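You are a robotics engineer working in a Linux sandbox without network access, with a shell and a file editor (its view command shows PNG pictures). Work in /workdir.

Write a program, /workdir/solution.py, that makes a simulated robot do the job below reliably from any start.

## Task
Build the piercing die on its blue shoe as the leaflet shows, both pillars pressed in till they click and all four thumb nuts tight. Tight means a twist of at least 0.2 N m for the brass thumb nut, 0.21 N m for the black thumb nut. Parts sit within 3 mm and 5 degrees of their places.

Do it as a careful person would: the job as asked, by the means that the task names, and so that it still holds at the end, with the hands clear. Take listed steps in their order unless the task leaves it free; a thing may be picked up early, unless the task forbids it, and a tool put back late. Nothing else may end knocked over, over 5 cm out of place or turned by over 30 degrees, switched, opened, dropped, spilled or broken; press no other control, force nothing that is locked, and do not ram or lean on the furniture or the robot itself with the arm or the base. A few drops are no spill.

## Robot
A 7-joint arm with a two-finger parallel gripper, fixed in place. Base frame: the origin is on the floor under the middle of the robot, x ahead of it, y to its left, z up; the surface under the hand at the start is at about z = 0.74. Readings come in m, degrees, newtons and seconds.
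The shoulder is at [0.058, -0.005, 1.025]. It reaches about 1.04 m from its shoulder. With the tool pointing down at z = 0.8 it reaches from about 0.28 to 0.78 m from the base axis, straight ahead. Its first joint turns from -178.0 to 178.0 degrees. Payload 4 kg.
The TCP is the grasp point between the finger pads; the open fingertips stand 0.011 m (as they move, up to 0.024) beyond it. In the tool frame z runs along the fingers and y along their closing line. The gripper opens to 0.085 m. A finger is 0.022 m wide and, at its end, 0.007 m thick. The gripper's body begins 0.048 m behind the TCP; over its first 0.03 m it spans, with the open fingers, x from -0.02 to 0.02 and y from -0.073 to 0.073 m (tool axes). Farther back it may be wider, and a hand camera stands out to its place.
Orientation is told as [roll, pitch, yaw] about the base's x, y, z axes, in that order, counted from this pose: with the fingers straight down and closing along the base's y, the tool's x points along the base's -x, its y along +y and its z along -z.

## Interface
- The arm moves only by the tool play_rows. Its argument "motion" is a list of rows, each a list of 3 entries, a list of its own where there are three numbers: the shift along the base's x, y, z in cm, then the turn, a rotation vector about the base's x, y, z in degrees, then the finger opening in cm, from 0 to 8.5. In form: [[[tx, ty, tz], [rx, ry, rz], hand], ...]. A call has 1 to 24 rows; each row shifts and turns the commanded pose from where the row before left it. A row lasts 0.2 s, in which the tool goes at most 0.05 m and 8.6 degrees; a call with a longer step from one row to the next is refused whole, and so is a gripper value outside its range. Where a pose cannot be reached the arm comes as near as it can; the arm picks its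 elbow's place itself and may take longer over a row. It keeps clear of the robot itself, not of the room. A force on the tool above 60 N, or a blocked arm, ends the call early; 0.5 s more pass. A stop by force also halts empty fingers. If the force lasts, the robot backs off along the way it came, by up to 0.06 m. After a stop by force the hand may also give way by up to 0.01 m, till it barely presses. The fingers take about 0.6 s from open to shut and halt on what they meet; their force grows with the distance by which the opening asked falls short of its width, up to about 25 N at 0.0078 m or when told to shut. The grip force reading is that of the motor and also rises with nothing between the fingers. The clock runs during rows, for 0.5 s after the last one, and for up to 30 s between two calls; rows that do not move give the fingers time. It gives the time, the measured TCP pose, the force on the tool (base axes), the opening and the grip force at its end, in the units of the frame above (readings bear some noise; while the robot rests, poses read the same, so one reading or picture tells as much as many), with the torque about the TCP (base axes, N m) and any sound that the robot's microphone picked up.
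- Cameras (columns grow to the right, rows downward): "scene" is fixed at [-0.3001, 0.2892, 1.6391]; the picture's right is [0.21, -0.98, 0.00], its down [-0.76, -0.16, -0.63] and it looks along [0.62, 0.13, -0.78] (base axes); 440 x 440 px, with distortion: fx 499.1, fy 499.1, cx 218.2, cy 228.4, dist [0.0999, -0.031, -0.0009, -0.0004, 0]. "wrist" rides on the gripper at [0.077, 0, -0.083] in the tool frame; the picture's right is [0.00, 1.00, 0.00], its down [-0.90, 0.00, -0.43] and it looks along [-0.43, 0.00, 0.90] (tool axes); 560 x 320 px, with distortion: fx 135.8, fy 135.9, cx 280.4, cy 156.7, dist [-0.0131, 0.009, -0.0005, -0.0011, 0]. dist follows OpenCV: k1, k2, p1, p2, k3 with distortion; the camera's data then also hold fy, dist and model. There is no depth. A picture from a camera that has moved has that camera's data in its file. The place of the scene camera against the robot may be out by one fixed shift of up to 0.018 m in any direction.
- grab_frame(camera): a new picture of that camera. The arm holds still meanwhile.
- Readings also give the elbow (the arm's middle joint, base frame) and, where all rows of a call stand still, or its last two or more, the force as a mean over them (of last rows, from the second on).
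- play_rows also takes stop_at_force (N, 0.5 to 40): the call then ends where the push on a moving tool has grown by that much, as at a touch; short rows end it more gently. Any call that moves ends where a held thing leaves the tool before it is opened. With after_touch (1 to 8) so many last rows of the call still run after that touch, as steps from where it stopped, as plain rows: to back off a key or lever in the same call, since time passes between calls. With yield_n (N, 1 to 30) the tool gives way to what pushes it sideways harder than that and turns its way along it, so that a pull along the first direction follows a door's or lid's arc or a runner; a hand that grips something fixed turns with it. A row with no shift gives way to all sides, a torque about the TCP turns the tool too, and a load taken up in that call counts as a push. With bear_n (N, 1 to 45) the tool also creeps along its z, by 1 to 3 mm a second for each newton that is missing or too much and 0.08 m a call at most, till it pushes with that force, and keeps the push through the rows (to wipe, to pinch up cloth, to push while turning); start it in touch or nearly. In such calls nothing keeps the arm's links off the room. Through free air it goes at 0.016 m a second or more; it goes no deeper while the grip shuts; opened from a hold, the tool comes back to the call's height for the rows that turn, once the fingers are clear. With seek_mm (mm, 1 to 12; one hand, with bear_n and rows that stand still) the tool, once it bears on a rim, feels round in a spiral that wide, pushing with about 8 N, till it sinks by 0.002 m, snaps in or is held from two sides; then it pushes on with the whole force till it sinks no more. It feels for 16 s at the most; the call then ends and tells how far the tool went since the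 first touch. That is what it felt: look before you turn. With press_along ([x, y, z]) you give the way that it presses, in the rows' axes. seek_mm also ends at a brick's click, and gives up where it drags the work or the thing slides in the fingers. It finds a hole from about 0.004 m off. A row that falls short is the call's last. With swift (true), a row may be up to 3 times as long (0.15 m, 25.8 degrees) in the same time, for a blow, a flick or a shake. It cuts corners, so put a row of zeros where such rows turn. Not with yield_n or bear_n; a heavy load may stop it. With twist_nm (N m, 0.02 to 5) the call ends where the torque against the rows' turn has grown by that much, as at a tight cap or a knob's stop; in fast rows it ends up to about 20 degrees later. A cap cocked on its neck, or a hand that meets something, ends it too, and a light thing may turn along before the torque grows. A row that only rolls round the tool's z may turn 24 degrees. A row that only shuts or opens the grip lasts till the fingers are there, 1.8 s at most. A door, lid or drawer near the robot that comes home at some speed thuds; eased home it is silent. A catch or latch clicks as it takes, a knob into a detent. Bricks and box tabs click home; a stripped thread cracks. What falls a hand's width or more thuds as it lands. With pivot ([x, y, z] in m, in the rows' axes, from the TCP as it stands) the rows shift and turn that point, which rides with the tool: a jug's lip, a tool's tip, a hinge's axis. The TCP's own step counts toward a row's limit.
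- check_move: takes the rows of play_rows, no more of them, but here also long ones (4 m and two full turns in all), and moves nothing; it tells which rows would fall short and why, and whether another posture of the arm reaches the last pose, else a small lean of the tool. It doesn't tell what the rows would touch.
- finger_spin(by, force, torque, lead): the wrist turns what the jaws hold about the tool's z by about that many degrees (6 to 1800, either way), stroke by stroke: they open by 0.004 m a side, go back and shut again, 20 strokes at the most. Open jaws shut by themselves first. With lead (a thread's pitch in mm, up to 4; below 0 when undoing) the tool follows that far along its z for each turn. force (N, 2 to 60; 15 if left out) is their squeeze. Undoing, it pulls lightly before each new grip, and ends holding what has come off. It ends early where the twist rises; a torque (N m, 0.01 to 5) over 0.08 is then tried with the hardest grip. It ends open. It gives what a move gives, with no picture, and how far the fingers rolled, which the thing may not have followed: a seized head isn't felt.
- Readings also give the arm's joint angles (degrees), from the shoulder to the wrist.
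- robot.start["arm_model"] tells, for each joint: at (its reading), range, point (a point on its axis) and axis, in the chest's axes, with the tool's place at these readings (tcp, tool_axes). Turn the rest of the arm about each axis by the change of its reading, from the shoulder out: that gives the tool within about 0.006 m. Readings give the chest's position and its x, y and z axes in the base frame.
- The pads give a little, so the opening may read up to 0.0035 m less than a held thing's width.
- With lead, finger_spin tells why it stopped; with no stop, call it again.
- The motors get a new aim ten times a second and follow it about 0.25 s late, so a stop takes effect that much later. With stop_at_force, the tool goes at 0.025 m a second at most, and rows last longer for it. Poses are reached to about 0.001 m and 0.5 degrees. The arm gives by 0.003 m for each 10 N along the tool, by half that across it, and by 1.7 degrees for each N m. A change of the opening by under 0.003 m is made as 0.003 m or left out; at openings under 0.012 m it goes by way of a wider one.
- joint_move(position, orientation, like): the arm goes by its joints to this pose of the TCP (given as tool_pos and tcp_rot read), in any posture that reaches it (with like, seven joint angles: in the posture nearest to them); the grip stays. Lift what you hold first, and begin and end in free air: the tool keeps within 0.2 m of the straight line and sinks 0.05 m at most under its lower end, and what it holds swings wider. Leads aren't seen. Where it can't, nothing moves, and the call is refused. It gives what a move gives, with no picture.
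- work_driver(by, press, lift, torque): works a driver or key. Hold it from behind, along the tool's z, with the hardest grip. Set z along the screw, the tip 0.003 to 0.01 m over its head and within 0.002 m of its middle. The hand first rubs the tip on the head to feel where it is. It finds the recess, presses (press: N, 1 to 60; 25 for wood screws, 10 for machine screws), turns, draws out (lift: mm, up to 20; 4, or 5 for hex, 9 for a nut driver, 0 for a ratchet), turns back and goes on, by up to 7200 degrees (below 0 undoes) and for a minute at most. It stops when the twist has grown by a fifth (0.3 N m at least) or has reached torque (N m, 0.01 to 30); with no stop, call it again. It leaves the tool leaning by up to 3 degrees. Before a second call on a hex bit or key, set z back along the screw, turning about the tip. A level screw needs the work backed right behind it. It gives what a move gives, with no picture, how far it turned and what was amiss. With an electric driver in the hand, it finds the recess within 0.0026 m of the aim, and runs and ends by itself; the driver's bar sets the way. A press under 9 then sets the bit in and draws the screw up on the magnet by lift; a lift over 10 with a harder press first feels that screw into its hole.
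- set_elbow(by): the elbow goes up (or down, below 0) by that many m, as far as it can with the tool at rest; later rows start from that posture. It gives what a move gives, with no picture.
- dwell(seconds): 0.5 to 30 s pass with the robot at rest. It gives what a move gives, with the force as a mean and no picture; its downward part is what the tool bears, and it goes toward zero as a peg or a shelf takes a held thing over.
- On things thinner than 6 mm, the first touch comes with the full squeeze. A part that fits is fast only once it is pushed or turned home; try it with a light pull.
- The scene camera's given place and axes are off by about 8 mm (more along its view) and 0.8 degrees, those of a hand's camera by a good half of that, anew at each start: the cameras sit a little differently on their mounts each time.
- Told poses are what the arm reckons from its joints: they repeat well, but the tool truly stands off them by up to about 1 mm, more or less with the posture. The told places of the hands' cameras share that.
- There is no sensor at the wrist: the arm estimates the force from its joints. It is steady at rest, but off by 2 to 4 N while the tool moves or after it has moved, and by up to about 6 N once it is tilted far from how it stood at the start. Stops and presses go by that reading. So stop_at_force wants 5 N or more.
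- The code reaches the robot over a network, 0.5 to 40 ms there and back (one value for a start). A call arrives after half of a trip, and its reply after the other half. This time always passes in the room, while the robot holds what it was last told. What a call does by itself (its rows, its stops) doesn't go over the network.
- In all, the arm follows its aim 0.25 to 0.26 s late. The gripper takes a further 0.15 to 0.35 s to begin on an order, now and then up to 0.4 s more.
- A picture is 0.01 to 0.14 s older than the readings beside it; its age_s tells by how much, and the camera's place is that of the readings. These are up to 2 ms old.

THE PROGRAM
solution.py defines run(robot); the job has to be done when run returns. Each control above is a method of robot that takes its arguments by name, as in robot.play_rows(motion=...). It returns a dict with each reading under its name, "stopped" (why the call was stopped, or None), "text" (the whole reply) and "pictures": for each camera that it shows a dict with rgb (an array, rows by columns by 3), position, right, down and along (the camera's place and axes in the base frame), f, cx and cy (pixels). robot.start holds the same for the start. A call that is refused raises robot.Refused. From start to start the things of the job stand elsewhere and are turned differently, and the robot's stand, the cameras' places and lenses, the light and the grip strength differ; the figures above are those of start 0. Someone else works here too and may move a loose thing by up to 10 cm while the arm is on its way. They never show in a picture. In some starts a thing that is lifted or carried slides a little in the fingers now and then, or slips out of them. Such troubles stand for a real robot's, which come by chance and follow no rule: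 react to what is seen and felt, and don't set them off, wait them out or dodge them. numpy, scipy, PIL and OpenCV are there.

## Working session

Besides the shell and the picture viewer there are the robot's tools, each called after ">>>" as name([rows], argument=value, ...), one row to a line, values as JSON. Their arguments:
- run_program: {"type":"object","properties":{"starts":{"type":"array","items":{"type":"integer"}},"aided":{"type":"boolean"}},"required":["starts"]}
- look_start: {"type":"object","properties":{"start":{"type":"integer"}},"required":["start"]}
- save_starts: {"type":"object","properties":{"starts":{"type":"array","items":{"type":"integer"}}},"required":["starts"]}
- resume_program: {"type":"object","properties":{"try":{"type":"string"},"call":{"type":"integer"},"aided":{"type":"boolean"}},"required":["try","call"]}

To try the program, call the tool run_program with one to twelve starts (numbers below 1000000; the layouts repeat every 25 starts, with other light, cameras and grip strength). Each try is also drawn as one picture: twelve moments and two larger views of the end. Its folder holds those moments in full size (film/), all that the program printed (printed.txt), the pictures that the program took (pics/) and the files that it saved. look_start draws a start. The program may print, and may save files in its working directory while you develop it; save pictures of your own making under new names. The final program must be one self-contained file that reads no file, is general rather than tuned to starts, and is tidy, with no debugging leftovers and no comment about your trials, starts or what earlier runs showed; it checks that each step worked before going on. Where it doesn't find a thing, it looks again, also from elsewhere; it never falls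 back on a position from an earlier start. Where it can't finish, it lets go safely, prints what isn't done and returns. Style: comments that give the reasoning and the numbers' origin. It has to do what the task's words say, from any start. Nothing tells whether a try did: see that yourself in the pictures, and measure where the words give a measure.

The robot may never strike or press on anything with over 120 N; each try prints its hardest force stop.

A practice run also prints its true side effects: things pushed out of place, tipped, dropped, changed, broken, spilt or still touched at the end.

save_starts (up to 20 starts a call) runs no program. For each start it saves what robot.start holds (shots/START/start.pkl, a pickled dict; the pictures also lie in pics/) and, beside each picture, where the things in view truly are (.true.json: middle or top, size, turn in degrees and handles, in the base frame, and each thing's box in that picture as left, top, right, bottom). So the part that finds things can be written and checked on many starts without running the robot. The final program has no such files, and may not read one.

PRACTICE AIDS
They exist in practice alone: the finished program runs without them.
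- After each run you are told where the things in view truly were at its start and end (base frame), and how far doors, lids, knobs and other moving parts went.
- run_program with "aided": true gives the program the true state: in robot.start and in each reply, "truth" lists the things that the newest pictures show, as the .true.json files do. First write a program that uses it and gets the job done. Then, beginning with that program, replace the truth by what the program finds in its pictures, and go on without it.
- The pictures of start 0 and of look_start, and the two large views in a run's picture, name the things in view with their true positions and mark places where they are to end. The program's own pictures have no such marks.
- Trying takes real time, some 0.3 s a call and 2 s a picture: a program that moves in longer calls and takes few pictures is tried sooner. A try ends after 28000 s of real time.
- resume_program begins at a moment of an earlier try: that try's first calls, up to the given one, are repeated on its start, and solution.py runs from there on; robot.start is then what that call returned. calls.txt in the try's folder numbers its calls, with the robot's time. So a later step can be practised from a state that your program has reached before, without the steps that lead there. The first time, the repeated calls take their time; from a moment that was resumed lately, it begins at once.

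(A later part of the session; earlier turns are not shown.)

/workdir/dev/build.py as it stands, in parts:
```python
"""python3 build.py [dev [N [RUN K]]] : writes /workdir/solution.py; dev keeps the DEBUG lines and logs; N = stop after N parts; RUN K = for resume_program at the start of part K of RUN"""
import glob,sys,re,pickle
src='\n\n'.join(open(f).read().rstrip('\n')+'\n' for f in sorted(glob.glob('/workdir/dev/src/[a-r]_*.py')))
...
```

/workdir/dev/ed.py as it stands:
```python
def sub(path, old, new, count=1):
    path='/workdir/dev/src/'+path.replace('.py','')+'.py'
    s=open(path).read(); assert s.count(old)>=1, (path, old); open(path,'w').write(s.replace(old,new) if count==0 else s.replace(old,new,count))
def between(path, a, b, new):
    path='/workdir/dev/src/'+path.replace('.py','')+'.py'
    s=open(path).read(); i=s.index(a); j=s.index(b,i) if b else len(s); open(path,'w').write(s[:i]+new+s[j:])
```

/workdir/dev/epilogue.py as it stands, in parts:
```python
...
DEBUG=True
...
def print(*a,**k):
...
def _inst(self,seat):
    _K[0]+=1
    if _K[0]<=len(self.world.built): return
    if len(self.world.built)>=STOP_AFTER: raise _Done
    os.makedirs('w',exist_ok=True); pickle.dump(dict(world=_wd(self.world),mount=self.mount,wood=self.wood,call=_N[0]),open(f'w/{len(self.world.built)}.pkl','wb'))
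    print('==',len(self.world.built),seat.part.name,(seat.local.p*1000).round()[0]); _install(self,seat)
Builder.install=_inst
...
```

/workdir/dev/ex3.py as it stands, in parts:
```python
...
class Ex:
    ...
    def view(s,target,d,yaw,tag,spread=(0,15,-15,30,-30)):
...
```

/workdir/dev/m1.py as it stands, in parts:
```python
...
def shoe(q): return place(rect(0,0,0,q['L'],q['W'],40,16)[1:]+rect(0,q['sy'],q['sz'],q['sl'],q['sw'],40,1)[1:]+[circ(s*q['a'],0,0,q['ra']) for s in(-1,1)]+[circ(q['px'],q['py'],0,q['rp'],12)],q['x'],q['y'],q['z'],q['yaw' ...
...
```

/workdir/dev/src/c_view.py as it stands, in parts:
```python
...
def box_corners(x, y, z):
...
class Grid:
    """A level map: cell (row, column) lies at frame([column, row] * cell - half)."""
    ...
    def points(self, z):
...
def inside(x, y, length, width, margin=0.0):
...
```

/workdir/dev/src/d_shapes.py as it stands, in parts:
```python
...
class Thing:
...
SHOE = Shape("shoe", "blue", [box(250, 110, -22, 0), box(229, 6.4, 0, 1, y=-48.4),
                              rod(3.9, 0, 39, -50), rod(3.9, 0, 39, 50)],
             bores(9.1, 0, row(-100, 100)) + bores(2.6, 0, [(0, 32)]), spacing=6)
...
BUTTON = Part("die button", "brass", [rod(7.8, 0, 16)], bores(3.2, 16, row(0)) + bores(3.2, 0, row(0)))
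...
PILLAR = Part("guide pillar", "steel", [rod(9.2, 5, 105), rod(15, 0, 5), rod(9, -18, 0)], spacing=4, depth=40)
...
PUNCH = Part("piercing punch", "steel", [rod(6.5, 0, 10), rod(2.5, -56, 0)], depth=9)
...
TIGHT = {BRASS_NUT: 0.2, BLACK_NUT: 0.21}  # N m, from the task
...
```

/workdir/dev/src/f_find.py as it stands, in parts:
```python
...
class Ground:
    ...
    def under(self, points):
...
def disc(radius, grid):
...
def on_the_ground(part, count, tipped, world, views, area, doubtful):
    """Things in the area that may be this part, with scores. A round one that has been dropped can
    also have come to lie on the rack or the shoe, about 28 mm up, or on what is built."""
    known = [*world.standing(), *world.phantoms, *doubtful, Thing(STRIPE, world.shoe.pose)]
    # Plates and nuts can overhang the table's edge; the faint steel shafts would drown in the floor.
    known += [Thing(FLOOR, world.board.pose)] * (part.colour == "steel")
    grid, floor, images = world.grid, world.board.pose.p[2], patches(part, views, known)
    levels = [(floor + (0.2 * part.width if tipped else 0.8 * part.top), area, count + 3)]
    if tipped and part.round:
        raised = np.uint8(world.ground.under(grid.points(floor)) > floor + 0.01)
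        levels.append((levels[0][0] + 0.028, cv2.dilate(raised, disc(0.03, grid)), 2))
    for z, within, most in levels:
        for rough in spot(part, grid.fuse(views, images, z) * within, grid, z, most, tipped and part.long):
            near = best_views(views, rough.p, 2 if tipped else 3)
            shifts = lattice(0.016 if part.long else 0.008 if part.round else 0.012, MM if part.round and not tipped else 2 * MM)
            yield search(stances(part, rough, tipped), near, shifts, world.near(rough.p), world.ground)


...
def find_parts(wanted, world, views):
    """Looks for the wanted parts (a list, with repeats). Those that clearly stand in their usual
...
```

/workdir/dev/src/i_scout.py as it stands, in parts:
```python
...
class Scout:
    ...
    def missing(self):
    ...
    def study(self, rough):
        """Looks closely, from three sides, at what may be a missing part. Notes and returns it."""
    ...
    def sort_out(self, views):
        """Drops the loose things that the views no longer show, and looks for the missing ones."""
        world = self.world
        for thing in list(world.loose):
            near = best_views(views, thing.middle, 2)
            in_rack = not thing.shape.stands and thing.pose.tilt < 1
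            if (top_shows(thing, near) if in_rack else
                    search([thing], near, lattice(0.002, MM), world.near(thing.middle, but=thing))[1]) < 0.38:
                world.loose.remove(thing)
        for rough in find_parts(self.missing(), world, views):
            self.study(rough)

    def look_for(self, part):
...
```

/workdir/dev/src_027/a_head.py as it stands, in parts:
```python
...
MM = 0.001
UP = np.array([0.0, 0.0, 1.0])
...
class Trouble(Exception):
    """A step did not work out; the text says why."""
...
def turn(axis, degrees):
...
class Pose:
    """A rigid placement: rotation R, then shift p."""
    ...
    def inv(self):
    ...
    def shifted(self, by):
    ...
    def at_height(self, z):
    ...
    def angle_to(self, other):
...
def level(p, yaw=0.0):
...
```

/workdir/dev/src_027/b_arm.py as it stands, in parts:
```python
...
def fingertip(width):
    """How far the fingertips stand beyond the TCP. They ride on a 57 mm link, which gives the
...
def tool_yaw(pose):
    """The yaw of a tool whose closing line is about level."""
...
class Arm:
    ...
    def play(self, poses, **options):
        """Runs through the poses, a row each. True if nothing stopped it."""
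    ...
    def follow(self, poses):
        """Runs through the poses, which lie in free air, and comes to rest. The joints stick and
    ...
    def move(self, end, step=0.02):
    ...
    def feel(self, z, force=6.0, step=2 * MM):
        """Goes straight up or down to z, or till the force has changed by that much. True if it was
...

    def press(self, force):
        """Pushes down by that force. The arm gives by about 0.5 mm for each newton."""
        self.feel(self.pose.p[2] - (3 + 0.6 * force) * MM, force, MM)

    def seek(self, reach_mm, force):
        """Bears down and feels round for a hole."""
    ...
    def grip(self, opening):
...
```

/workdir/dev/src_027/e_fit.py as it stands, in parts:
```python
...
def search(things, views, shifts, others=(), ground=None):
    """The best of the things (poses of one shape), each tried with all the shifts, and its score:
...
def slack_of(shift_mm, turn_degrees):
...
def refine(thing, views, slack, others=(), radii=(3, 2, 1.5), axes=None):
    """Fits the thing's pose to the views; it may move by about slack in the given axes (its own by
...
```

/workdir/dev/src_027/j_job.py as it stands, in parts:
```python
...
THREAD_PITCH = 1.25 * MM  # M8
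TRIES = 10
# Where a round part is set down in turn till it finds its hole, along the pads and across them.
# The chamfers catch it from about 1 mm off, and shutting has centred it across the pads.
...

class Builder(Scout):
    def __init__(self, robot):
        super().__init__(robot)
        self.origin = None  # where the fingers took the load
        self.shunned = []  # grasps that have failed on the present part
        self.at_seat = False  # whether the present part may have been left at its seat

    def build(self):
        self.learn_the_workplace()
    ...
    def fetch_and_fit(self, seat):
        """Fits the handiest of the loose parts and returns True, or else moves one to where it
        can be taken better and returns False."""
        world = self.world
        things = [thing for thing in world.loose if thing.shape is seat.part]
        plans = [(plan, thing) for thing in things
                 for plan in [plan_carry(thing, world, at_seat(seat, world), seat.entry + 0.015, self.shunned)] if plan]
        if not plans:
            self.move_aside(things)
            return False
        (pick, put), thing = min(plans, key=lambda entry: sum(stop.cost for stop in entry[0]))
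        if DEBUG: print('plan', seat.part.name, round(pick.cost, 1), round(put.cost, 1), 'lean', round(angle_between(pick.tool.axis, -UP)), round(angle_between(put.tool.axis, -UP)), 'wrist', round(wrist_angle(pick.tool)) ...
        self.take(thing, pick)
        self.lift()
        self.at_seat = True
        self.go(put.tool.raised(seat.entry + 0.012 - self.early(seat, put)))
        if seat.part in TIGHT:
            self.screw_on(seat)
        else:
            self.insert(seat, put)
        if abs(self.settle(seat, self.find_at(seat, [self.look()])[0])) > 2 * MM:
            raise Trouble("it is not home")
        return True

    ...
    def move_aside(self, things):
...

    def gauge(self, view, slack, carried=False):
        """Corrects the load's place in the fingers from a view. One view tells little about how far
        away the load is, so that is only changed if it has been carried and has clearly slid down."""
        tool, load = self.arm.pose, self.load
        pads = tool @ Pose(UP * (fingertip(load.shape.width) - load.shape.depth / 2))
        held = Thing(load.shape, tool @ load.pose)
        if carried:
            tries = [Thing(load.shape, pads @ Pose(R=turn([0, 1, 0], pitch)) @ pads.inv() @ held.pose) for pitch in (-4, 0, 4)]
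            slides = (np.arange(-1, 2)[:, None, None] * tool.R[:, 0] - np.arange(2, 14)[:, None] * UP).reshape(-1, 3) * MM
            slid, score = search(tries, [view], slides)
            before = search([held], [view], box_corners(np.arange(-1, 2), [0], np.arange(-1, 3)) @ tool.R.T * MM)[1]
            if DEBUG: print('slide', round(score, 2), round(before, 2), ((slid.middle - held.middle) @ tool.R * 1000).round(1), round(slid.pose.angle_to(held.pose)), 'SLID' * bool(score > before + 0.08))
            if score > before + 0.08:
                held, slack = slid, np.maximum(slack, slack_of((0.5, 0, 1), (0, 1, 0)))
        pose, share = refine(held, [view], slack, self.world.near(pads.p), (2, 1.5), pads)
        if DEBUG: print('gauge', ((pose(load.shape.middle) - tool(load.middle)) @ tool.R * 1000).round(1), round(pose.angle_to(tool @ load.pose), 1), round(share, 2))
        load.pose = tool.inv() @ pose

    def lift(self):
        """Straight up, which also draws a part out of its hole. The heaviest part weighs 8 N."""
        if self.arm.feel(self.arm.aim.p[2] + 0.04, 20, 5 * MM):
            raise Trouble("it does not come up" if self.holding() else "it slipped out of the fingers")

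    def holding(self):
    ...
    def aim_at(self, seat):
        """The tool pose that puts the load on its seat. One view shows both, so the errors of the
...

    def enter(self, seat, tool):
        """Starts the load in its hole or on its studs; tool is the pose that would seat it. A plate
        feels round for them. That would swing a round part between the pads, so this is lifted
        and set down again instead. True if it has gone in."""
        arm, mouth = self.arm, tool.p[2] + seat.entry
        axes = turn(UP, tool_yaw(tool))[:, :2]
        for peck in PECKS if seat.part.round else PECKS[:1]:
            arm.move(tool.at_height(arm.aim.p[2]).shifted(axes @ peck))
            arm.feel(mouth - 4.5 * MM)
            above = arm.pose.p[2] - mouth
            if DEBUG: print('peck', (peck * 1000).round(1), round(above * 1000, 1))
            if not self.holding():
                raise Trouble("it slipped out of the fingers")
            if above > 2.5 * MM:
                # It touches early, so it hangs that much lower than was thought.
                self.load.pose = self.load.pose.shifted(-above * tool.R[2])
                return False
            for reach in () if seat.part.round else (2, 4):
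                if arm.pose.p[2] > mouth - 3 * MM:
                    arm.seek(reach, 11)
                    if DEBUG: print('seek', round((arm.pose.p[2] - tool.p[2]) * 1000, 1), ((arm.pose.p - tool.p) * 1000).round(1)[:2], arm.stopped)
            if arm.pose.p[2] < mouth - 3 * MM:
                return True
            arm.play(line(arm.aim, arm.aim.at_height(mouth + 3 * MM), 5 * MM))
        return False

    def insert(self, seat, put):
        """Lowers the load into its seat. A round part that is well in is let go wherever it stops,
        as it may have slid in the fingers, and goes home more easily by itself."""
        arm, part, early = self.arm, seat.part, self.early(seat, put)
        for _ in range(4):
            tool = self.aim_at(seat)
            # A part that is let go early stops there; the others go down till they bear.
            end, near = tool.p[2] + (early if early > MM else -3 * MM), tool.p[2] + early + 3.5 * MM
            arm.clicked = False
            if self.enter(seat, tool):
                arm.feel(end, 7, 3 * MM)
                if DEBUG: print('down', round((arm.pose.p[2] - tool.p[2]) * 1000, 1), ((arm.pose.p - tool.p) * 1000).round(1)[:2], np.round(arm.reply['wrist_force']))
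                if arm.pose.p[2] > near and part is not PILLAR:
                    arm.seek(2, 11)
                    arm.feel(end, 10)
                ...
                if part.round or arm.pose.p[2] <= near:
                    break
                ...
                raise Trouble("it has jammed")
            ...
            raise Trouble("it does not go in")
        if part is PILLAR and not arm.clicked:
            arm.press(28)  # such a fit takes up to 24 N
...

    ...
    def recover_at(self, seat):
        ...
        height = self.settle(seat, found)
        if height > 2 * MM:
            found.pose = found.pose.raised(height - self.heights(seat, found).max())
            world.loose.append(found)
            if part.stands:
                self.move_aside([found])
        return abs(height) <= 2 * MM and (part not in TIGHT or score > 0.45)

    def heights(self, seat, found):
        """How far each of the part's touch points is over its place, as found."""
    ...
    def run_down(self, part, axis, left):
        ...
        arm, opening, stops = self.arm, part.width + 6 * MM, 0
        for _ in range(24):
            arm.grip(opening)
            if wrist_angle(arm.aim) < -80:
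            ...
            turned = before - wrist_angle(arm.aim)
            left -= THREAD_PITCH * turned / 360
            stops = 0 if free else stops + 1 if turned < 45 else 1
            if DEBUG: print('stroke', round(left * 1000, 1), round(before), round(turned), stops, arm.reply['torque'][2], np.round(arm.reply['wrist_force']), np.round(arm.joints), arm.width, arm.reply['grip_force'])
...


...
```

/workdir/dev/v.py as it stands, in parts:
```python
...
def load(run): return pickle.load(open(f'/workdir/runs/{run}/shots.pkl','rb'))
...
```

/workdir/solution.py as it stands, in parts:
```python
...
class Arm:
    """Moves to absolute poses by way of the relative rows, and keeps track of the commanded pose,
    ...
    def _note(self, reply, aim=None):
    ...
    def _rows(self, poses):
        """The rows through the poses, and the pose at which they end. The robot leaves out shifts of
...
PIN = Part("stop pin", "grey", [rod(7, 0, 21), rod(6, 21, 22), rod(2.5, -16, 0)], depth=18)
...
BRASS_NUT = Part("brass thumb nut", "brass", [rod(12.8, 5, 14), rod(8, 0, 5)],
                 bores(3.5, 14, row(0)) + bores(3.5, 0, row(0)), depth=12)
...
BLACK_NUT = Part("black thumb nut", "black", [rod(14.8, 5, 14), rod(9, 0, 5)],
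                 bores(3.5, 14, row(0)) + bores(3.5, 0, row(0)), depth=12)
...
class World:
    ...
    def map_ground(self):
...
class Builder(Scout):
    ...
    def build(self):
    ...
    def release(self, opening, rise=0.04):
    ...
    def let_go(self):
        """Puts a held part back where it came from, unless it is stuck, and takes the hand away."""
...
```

```bash
cd /workdir/dev; cat > /tmp/e.py <<'E'
import sys; sys.path.insert(0,'/workdir/dev')
from ed import *
sub('b_arm','''    def press(self, force):''','''    def dab(self, z):
        """Goes down to z in small steps, till the tool no longer follows. True in that case. As the
        arm gives, a step makes under 4 N, which is less than the force reading can tell."""
        lag = np.clip(self.pose.p[2] - self.aim.p[2], -0.5 * MM, 0.7 * MM)
        while self.pose.p[2] > z:
            before = self.pose.p[2]
            self.play([self.aim.at_height(before - lag - 1.6 * MM)] * 3)
            if DEBUG: self.dabs = getattr(self, 'dabs', []) + [round((before - self.pose.p[2]) * 1000, 1)]
            if self.pose.p[2] > before - 0.5 * MM:
                return True
        return False

    def press(self, force):''')
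between('j_job','# Where a round part is set down','class Builder','''GAUGE_BIAS = 0.55 * MM  # a held part seems that much farther to the camera's side than it is
CAPTURE = 0.8 * MM  # how far off the chamfers catch a round part


''')
between('j_job','    def gauge(','    def lift(','''    def gauge(self, view, slack, carried=False):
        """Corrects the load's place in the fingers from a view. One view tells little about how far
        away the load is, so that is only changed for a plate that has clearly slid down on its way.
        A pillar that was taken lying may have swung by its weight."""
        tool, part = self.arm.pose, self.load.shape
        pads = tool @ Pose(UP * (fingertip(part.width) - part.depth / 2))
        held = Thing(part, tool @ self.load.pose.shifted((GAUGE_BIAS, 0, 0)))
        if carried and (part is PILLAR or not part.round):
            pitches, sinks = (range(-24, 25), range(-1, 2)) if part.round else ((-4, 0, 4), range(2, 14))
            tries = [Thing(part, pads @ Pose(R=turn([0, 1, 0], pitch)) @ pads.inv() @ held.pose) for pitch in pitches]
            slides = np.array([along * tool.R[:, 0] - sink * UP for along in (-1, 0, 1) for sink in sinks]) * MM
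            slid, score = search(tries, [view], slides)
            before = search([held], [view], box_corners(np.arange(-1, 2), [0], np.arange(-1, 3)) @ tool.R.T * MM)[1]
            if DEBUG: print('slide', round(score, 2), round(before, 2), ((slid.middle - held.middle) @ tool.R * 1000).round(1), round(slid.pose.angle_to(held.pose)), 'SLID' * bool(score > before + 0.08))
            if score > before + 0.08:
                held, slack = slid, np.maximum(slack, slack_of((0.5, 0, 1), (0, 1, 0)))
        pose, share = refine(held, [view], slack, self.world.near(pads.p), (2, 1.5), pads)
        pose = (tool.inv() @ pose).shifted((-GAUGE_BIAS, 0, 0))
        if DEBUG: print('gauge', ((pose(part.middle) - self.load.middle) * 1000).round(1), round(pose.angle_to(self.load.pose), 1), round(share, 2))
        self.load.pose = pose

''')
between('j_job','    def enter(','        if part is PILLAR and not arm.clicked:','''    def enter(self, seat, tool):
        """Starts a plate on its studs, feeling round for them; tool is the pose that would seat it.
        True if it has gone on."""
        arm, mouth = self.arm, tool.p[2] + seat.entry
        arm.feel(mouth - 4.5 * MM)
        if DEBUG: print('peck', round((arm.pose.p[2] - mouth) * 1000, 1))
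        if self.hangs_low(tool, mouth):
            return False
        for reach in (2, 4):
            if arm.pose.p[2] > mouth - 3 * MM:
                arm.seek(reach, 11)
                if DEBUG: print('seek', round((arm.pose.p[2] - tool.p[2]) * 1000, 1), ((arm.pose.p - tool.p) * 1000).round(1)[:2], arm.stopped)
        return arm.pose.p[2] < mouth - 3 * MM

    def peck(self, seat, tool):
        """The same for a round part. Feeling round would swing it between the pads, so it is set
        down lightly again and again, each time where its hole is likeliest still to be. Shutting
        has centred it across the pads, so it is mostly off along them."""
        arm, mouth = self.arm, tool.p[2] + seat.entry
        grid = Grid(level(tool.p, tool_yaw(tool)), (9 * MM, 3 * MM), 0.2 * MM)
        places, odds = grid.points(0), (1 + np.sum((grid.local / [1.5 * MM, 0.8 * MM]) ** 2, -1)) ** -1.5
        arm.feel(mouth + (9 * MM if seat.part is PUNCH else 2 * MM))  # a punch that has slid must not be bumped
        for _ in range(40):
            arm.dab(mouth - 3 * MM)
            if DEBUG: print('peck', ((arm.pose.p - tool.p) @ grid.frame.R * 1000).round(1)[:2], round((arm.pose.p[2] - mouth) * 1000, 1), *arm.__dict__.pop('dabs', []))
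            if self.hangs_low(tool, mouth):
                return False
            if arm.pose.p[2] < mouth - 1.8 * MM:
                arm.feel(mouth - 5.5 * MM)
                if arm.pose.p[2] < mouth - 3.5 * MM:
                    return True
            odds[np.linalg.norm((places - arm.pose.p)[..., :2], axis=-1) < CAPTURE] *= 0.05
            best = ndimage.gaussian_filter(odds, 0.6 * CAPTURE / grid.cell).argmax()
            up = arm.aim.at_height(arm.pose.p[2] + 2.5 * MM)
            over = Pose(places.reshape(-1, 3)[best], tool.R).at_height(up.p[2])
            arm.follow([up, up, over, over.raised(-MM)])
        raise Trouble("it does not find its hole")

    def hangs_low(self, tool, mouth):
        """Whether the load has touched early. It then hangs that much lower than was thought."""
        if not self.holding():
            raise Trouble("it slipped out of the fingers")
        above = self.arm.pose.p[2] - mouth
        if above > 2.5 * MM:
            self.load.pose = self.load.pose.shifted(-above * tool.R[2])
        return above > 2.5 * MM

    def insert(self, seat, put):
        """Lowers the load into its seat. A round part that is well in is let go wherever it stops,
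        as it may have slid in the fingers, and goes home more easily by itself."""
        arm, part, early = self.arm, seat.part, self.early(seat, put)
        for _ in range(4):
            tool = self.aim_at(seat)
            # A part that is let go early stops there; the others go down till they bear.
            end, near = tool.p[2] + (early if early > MM else -3 * MM), tool.p[2] + early + 3.5 * MM
            arm.clicked = False
            arm.move(tool.at_height(arm.aim.p[2]))
            if (self.peck if part.round else self.enter)(seat, tool):
                arm.feel(end, 7, 3 * MM)
                if DEBUG: print('down', round((arm.pose.p[2] - tool.p[2]) * 1000, 1), ((arm.pose.p - tool.p) * 1000).round(1)[:2], np.round(arm.reply['wrist_force']))
                if arm.pose.p[2] > near and part is not PILLAR:
                    arm.seek(2, 11)
                    arm.feel(end, 10)
                    if DEBUG: print('seek', round((arm.pose.p[2] - tool.p[2]) * 1000, 1), ((arm.pose.p - tool.p) * 1000).round(1)[:2], arm.stopped)
                if part.round or arm.pose.p[2] <= near:
                    break
            if arm.feel(max(arm.pose.p[2] + 8 * MM, tool.p[2] + seat.entry + 0.012), 20, 5 * MM):
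                raise Trouble("it has jammed")
        else:
            raise Trouble("it does not go in")
''')
sub('j_job','''        things = [thing for thing in world.loose if thing.shape is seat.part]
''','''        things = [thing for thing in world.loose if thing.shape is seat.part]
        # One that has ended up on the shoe is in the others' way.
        things = [thing for thing in things if inside(*world.shoe.pose.inv()(thing.middle)[:2], *SHOE.size[:2])] or things
''')
sub('j_job','''        if height > 2 * MM:
            found.pose = found.pose.raised(height - self.heights(seat, found).max())
            world.loose.append(found)
            if part.stands:
                self.move_aside([found])
''','''        if height > 2 * MM:
            found.pose = found.pose.raised(height - self.heights(seat, found).max())
            if part is BUTTON and height > seat.entry - 4 * MM:
                self.study(found)  # it lies on the block, any way up
            else:
                world.loose.append(found)
''')
sub('j_job','''        for _ in range(24):
            arm.grip(opening)''','''        while left > -5 * MM:
            arm.grip(opening)''')
sub('j_job','''            left -= THREAD_PITCH * turned / 360
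''','''            left -= THREAD_PITCH * max(turned, 20) / 360
''')
sub('i_scout','''        for rough in find_parts(self.missing(), world, views):
            self.study(rough)
''','''        known, doubtful = list(world.loose), find_parts(self.missing(), world, views)
        # A nut that has been dropped may lie hub up, which does not show from afar.
        nuts = [thing for thing in world.loose if thing.shape in TIGHT and thing not in known and world.built]
        world.loose = [thing for thing in world.loose if thing not in nuts]
        for rough in nuts + doubtful:
            self.study(rough)
''')
sub('f_find','''    if tipped and part.round:
        raised = np.uint8(world.ground.under(grid.points(floor)) > floor + 0.01)
        levels.append((levels[0][0] + 0.028, cv2.dilate(raised, disc(0.03, grid)), 2))
''','''    tops = [thing.pose.p[2] + thing.shape.top for thing in world.built if not thing.shape.round]
    for top in [floor + 0.026] + tops[-1:] if tipped and part.round else ():
        raised = np.uint8(np.abs(world.ground.under(grid.points(floor)) - top) < 0.01)
        levels.append((top + 0.2 * part.width, cv2.dilate(raised, disc(0.03, grid)), 2))
''')
sub('f_find','''on the rack or the shoe, about 28 mm up, or on what is built.''','''on the rack or the shoe, about 26 mm up, or on the topmost plate.''')
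E
python3 /tmp/e.py; grep -h "nut down\|first stroke" ../runs/028_start14/log.txt | cut -c1-100; grep -h -B3 pinch ../runs/028_start*/log.txt | grep stroke | awk '{print $4}' | sort -n | tr '\n' ' '
```

```text
365 [203|46] nut down 8.0 [-0.7  0.6] [-0. -0. -0.] [ 0.0002 -0.0002  0.0253]
375 [206|46] first stroke 6.3 [ 2. -3.  0.]
518 [275|50] nut down 7.0 [-0.9  0.5] [-0.  1.  1.] [-0.0002 -0.0004  0.0258]
528 [278|50] first stroke 5.9 [-1.  0. -1.]
1104 [587|103] nut down 8.4 [-0.9  0.1] [ 0.  0. -0.] [0.0008 0.0001 0.0251]
1113 [590|103] first stroke 7.5 [-0.  1.  1.]
1265 [661|107] nut down 8.0 [-1.5  0.4] [-2. -1. -0.] [ 0.0006 -0.0005  0.0254]
1275 [664|107] first stroke 7.1 [ 0. -1. -0.]
-1.8 -1.8 -1.8 -1.6 -1.6 -1.5 -1.4 -1.4 -1.3 -1.1 -1.1 -1.1 -1.0 -1.0 -1.0 -0.9 -0.8 -0.8 -0.8 -0.8 -0.7 -0.7 -0.7 -0.7 -0.7 -0.7 -0.7 -0.7 -0.7 -0.7 -0.6 -0.6 -0.6 -0.6 -0.6 -0.6 -0.6 -0.6 -0.6 -0.6 -0.6 -0.6 -0.6 -0.6 -0.6 -0.6 -0.6 -0.5 -0.5 -0.5 -0.5 -0.5 -0.5 -0.4 -0.4 -0.4 -0.4 -0.4 -0.4 -0.4 -0.3 -0.3 -0.3 -0.2 -0.2 -0.2 -0.1 -0.1 -0.1 -0.1 -0.1 -0.1 -0.1 -0.1 -0.0 -0.0 -0.0 -0.0 0.0 0.0 0.0 0.0 0.0 0.1 0.1 0.1 0.2 0.2 0.2 0.2 0.2 0.2 0.2 0.2 0.2 0.3 0.3 0.3 0.3 0.4 0.4 0.4 0.5 0.6 0.6 0.6 0.6 0.6 0.6 0.6 0.6 0.8 0.8 0.8 0.8 0.8 0.8 1.0 1.0 1.0 
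```

```bash
cd /workdir/dev; cat >> epilogue.py <<'E'
if DROP:
    _rng=np.random.default_rng([int(os.getcwd().split('start')[-1]),SEED]); _ARMED=[False]
    _inst0=Builder.install
    def _inst2(self,seat):
        _ARMED[0]=_rng.random()<DROP.get(seat.part.name,DROP.get('*',0))
        try: _inst0(self,seat)
        except Trouble as t:
            print('FAILED',seat.part.name,t); builtins.print('FAILED',seat.part.name,t)
            if seat.part not in (PIN,BUTTON,PUNCH,BRASS_NUT,BLACK_NUT): raise
            self.let_go(); self.world.built.append(Thing(seat.part,self.world.shoe.pose@seat.local)); self.world.map_ground()
    Builder.install=_inst2
    _follow=Arm.follow
    def _fl(self,poses):
        b=_B[0]
        if _ARMED[0] and b.load is not None and b.at_seat and len(poses)>5:
            _ARMED[0]=False; k=int(_rng.integers(0,len(poses)-3)); lo=max(k-12,0)
            if lo: self.play(poses[:lo])
            rows,_=self._rows(poses[lo:k+4])
            for r in rows[k-lo:]: r[2]=(b.load.shape.width+0.016)*100
            self._note(self.robot.play_rows(motion=rows)); print('INJECT',k,len(poses),(b.world.shoe.pose.inv()(self.pose.p)*1000).round()); self.grip(0.0)
            raise Trouble('injected')
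        return _follow(self,poses)
    Arm.follow=_fl
if SKIPNUT:
    def _rd(self,part,axis,left): self.release(part.width+6*MM)
    Builder.run_down=_rd
    _settle=Builder.settle
    Builder.settle=lambda self,seat,found: 0.0 if seat.part in TIGHT else _settle(self,seat,found)
E
python3 - <<'E'
s=open('/workdir/dev/build.py').read()
s=s.replace("import glob,sys,re,pickle","import glob,sys,re,pickle,os")
s=s.replace("    src+='\\n\\nSTOP_AFTER","    src+='\\n\\nDROP=%s\\nSEED=%s\\nSKIPNUT=%s'%(os.environ.get('DROP','None'),os.environ.get('SEED',0),os.environ.get('SKIPNUT',0))\n    src+='\\n\\nSTOP_AFTER")
open('/workdir/dev/build.py','w').write(s)
E
python3 build.py dev 5 && tail -5 ../solution.py
```

```text
2239 lines
if SKIPNUT:
    def _rd(self,part,axis,left): self.release(part.width+6*MM)
    Builder.run_down=_rd
    _settle=Builder.settle
    Builder.settle=lambda self,seat,found: 0.0 if seat.part in TIGHT else _settle(self,seat,found)
```

>>> run_program(starts=[24])

```text
start 24: the program ran to its end; ended at 375 s after 209 calls; force stops 0; side effects: none; picture: runs/030_start24/film.png
truly, at the start (base frame, m): die spring middle [0.822, 0.235, 0.779], turned 116.0 degrees; die spring middle [0.627, 0.372, 0.779], turned -156.0 degrees; die block middle [0.185, 0.602, 0.76], turned 138.0 degrees; stripper plate middle [0.147, 0.467, 0.758], turned 75.0 degrees; punch holder middle [0.378, 0.265, 0.775], turned -45.0 degrees; shank plate middle [0.561, 0.029, 0.779], turned -78.0 degrees; stop pin middle [0.407, 0.576, 0.785], turned -45.0 degrees; die button middle [0.546, 0.448, 0.76], turned 134.0 degrees; piercing punch middle [0.258, 0.626, 0.785], turned -45.0 degrees; die button middle [0.414, 0.343, 0.76], turned -159.0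 degrees; piercing punch middle [0.301, 0.583, 0.785], turned -45.0 degrees; die button middle [0.78, 0.142, 0.76], turned 66.0 degrees; piercing punch middle [0.343, 0.541, 0.785], turned -45.0 degrees; guide pillar middle [0.311, 0.672, 0.825], turned -45.0 degrees; guide pillar middle [0.361, 0.622, 0.825], turned -45.0 degrees; brass thumb nut middle [0.674, 0.349, 0.759], turned 72.0 degrees
truly, at the end (base frame, m): die spring middle [0.822, 0.235, 0.779], turned 116.0 degrees; die spring middle [0.627, 0.372, 0.779], turned -156.0 degrees; die block middle [0.492, 0.379, 0.782], turned -45.0 degrees; stripper plate middle [0.147, 0.467, 0.758], turned 75.0 degrees; punch holder middle [0.378, 0.265, 0.775], turned -45.0 degrees; shank plate middle [0.561, 0.029, 0.779], turned -78.0 degrees; stop pin middle [0.514, 0.401, 0.777], turned -89.0 degrees; die button middle [0.491, 0.379, 0.782], turned 133.0 degrees; die button middle [0.474, 0.397, 0.782], turned 136.0 degrees; piercing punch middle [0.301, 0.583, 0.785], turned -45.0 degrees; piercing punch middle [0.343, 0.541, 0.785], turned -45.0 degrees; guide pillar middle [0.361, 0.622, 0.825], turned -45.0 degrees; brass thumb nut middle [0.674, 0.349, 0.759], turned 72.0 degrees; brass thumb nut middle [0.706, 0.27, 0.759], turned 173.0 degrees; black thumb nut middle [0.491, 0.119, 0.759], turned -115.0 degrees; black thumb nut middle [0.427, 0.133, 0.759], turned -145.0 degrees
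5 built
```

```bash
cd /workdir; grep -E "peck|down|gauge|touched|==|study" runs/030_start24/log.txt | cut -c1-150
```

```text
102 [41|16] study die block -> ('die block', (0.62), array([-374.6,  -58.6,  -14. ]), (0.0), -103)
127 [50|19] study die spring -> ('die spring', (0.58), array([334.8, 131.9,   5.5]), (0.0), -99)
143 [57|22] study black thumb nut -> ('black thumb nut', (0.54), array([ 127.6, -218.9,  -15. ]), (0.0), 177)
155 [63|25] study die button -> ('die button', (0.51), array([-30.4, -79.8, -14. ]), (0.0), -14)
155 [63|25] == 0 stop pin 0.0
166 [70|27] gauge [ 1.4 -0.2 -0. ] 0.0 0.65
172 [73|28] gauge [-0.6  0.   0. ] 0.7 0.42
180 [80|28] peck [-0.1 -0.7] -4.3 1.3 1.0 1.4 0.8 1.4
182 [82|28] down 1.7 [-0.5  0.6] [-0.  1.  8.]
194 [91|29] touched -0.2
194 [91|29] == 1 die block 0.0
207 [98|31] gauge [ 0.1 -0.5  0.4] 1.0 0.75
217 [102|32] gauge [1.6 0.5 0.2] 0.5 0.66
221 [105|32] peck -1.4
227 [107|32] down 0.7 [ 1.3 -0.2] [ 1.  1. -3.]
240 [116|33] touched -0.1
246 [119|33] touched -0.2
246 [119|33] == 2 die button -26.0
258 [126|35] gauge [0.9 0.4 0. ] 0.0 0.48
264 [129|36] gauge [0.4 0.2 0. ] 0.5 0.48
270 [134|36] peck [-0.3 -0.3] 0.5 1.0 0.5 0.0
274 [137|36] peck [ 0.3 -0.2] 0.5 2.1 0.0
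279 [141|36] peck [-1.7  0.2] -4.1 2.2 2.2 1.9
280 [143|36] down 9.5 [ 1.3 -0.4] [ 0. -0.  3.]
294 [152|37] touched -0.1
294 [152|37] == 3 die button 0.0
304 [159|39] gauge [ 0.9  0.4 -0. ] 0.0 0.56
308 [162|40] gauge [-0.4  0.2  0. ] 0.4 0.59
317 [169|40] peck [0.2 0.5] -3.7 1.3 0.8 1.5 0.9 0.9
318 [171|40] down 9.8 [ 0.3 -0.3] [1. 0. 1.]
330 [180|41] touched -0.0
330 [180|41] == 4 die button 26.0
342 [187|43] gauge [ 0.  -0.4 -0. ] 0.0 0.39
352 [191|44] gauge [-0.5 -0.3  0. ] 0.7 0.5
360 [198|44] peck [ 0.  -0.4] -3.7 1.1 1.1 1.2 1.1 1.0
361 [200|44] down 11.0 [0.1 0.4] [ 0. -1.  1.]
375 [209|45] touched -0.1
```

```bash
cd /workdir/dev; cat > /tmp/e.py <<'E'
import sys; sys.path.insert(0,'/workdir/dev')
from ed import *
sub('b_arm','''        lag = np.clip(self.pose.p[2] - self.aim.p[2], -0.5 * MM, 0.7 * MM)
''','')
sub('b_arm','before - lag - 1.6','before - 1.7')
E
python3 /tmp/e.py; DROP='{"*":.3,"stop pin":.5,"die block":.4,"stripper plate":.4,"punch holder":.4,"shank plate":.4,"die button":.2}' SEED=1 SKIPNUT=1 python3 build.py dev; cp -r src src_031
```

```text
2238 lines
```

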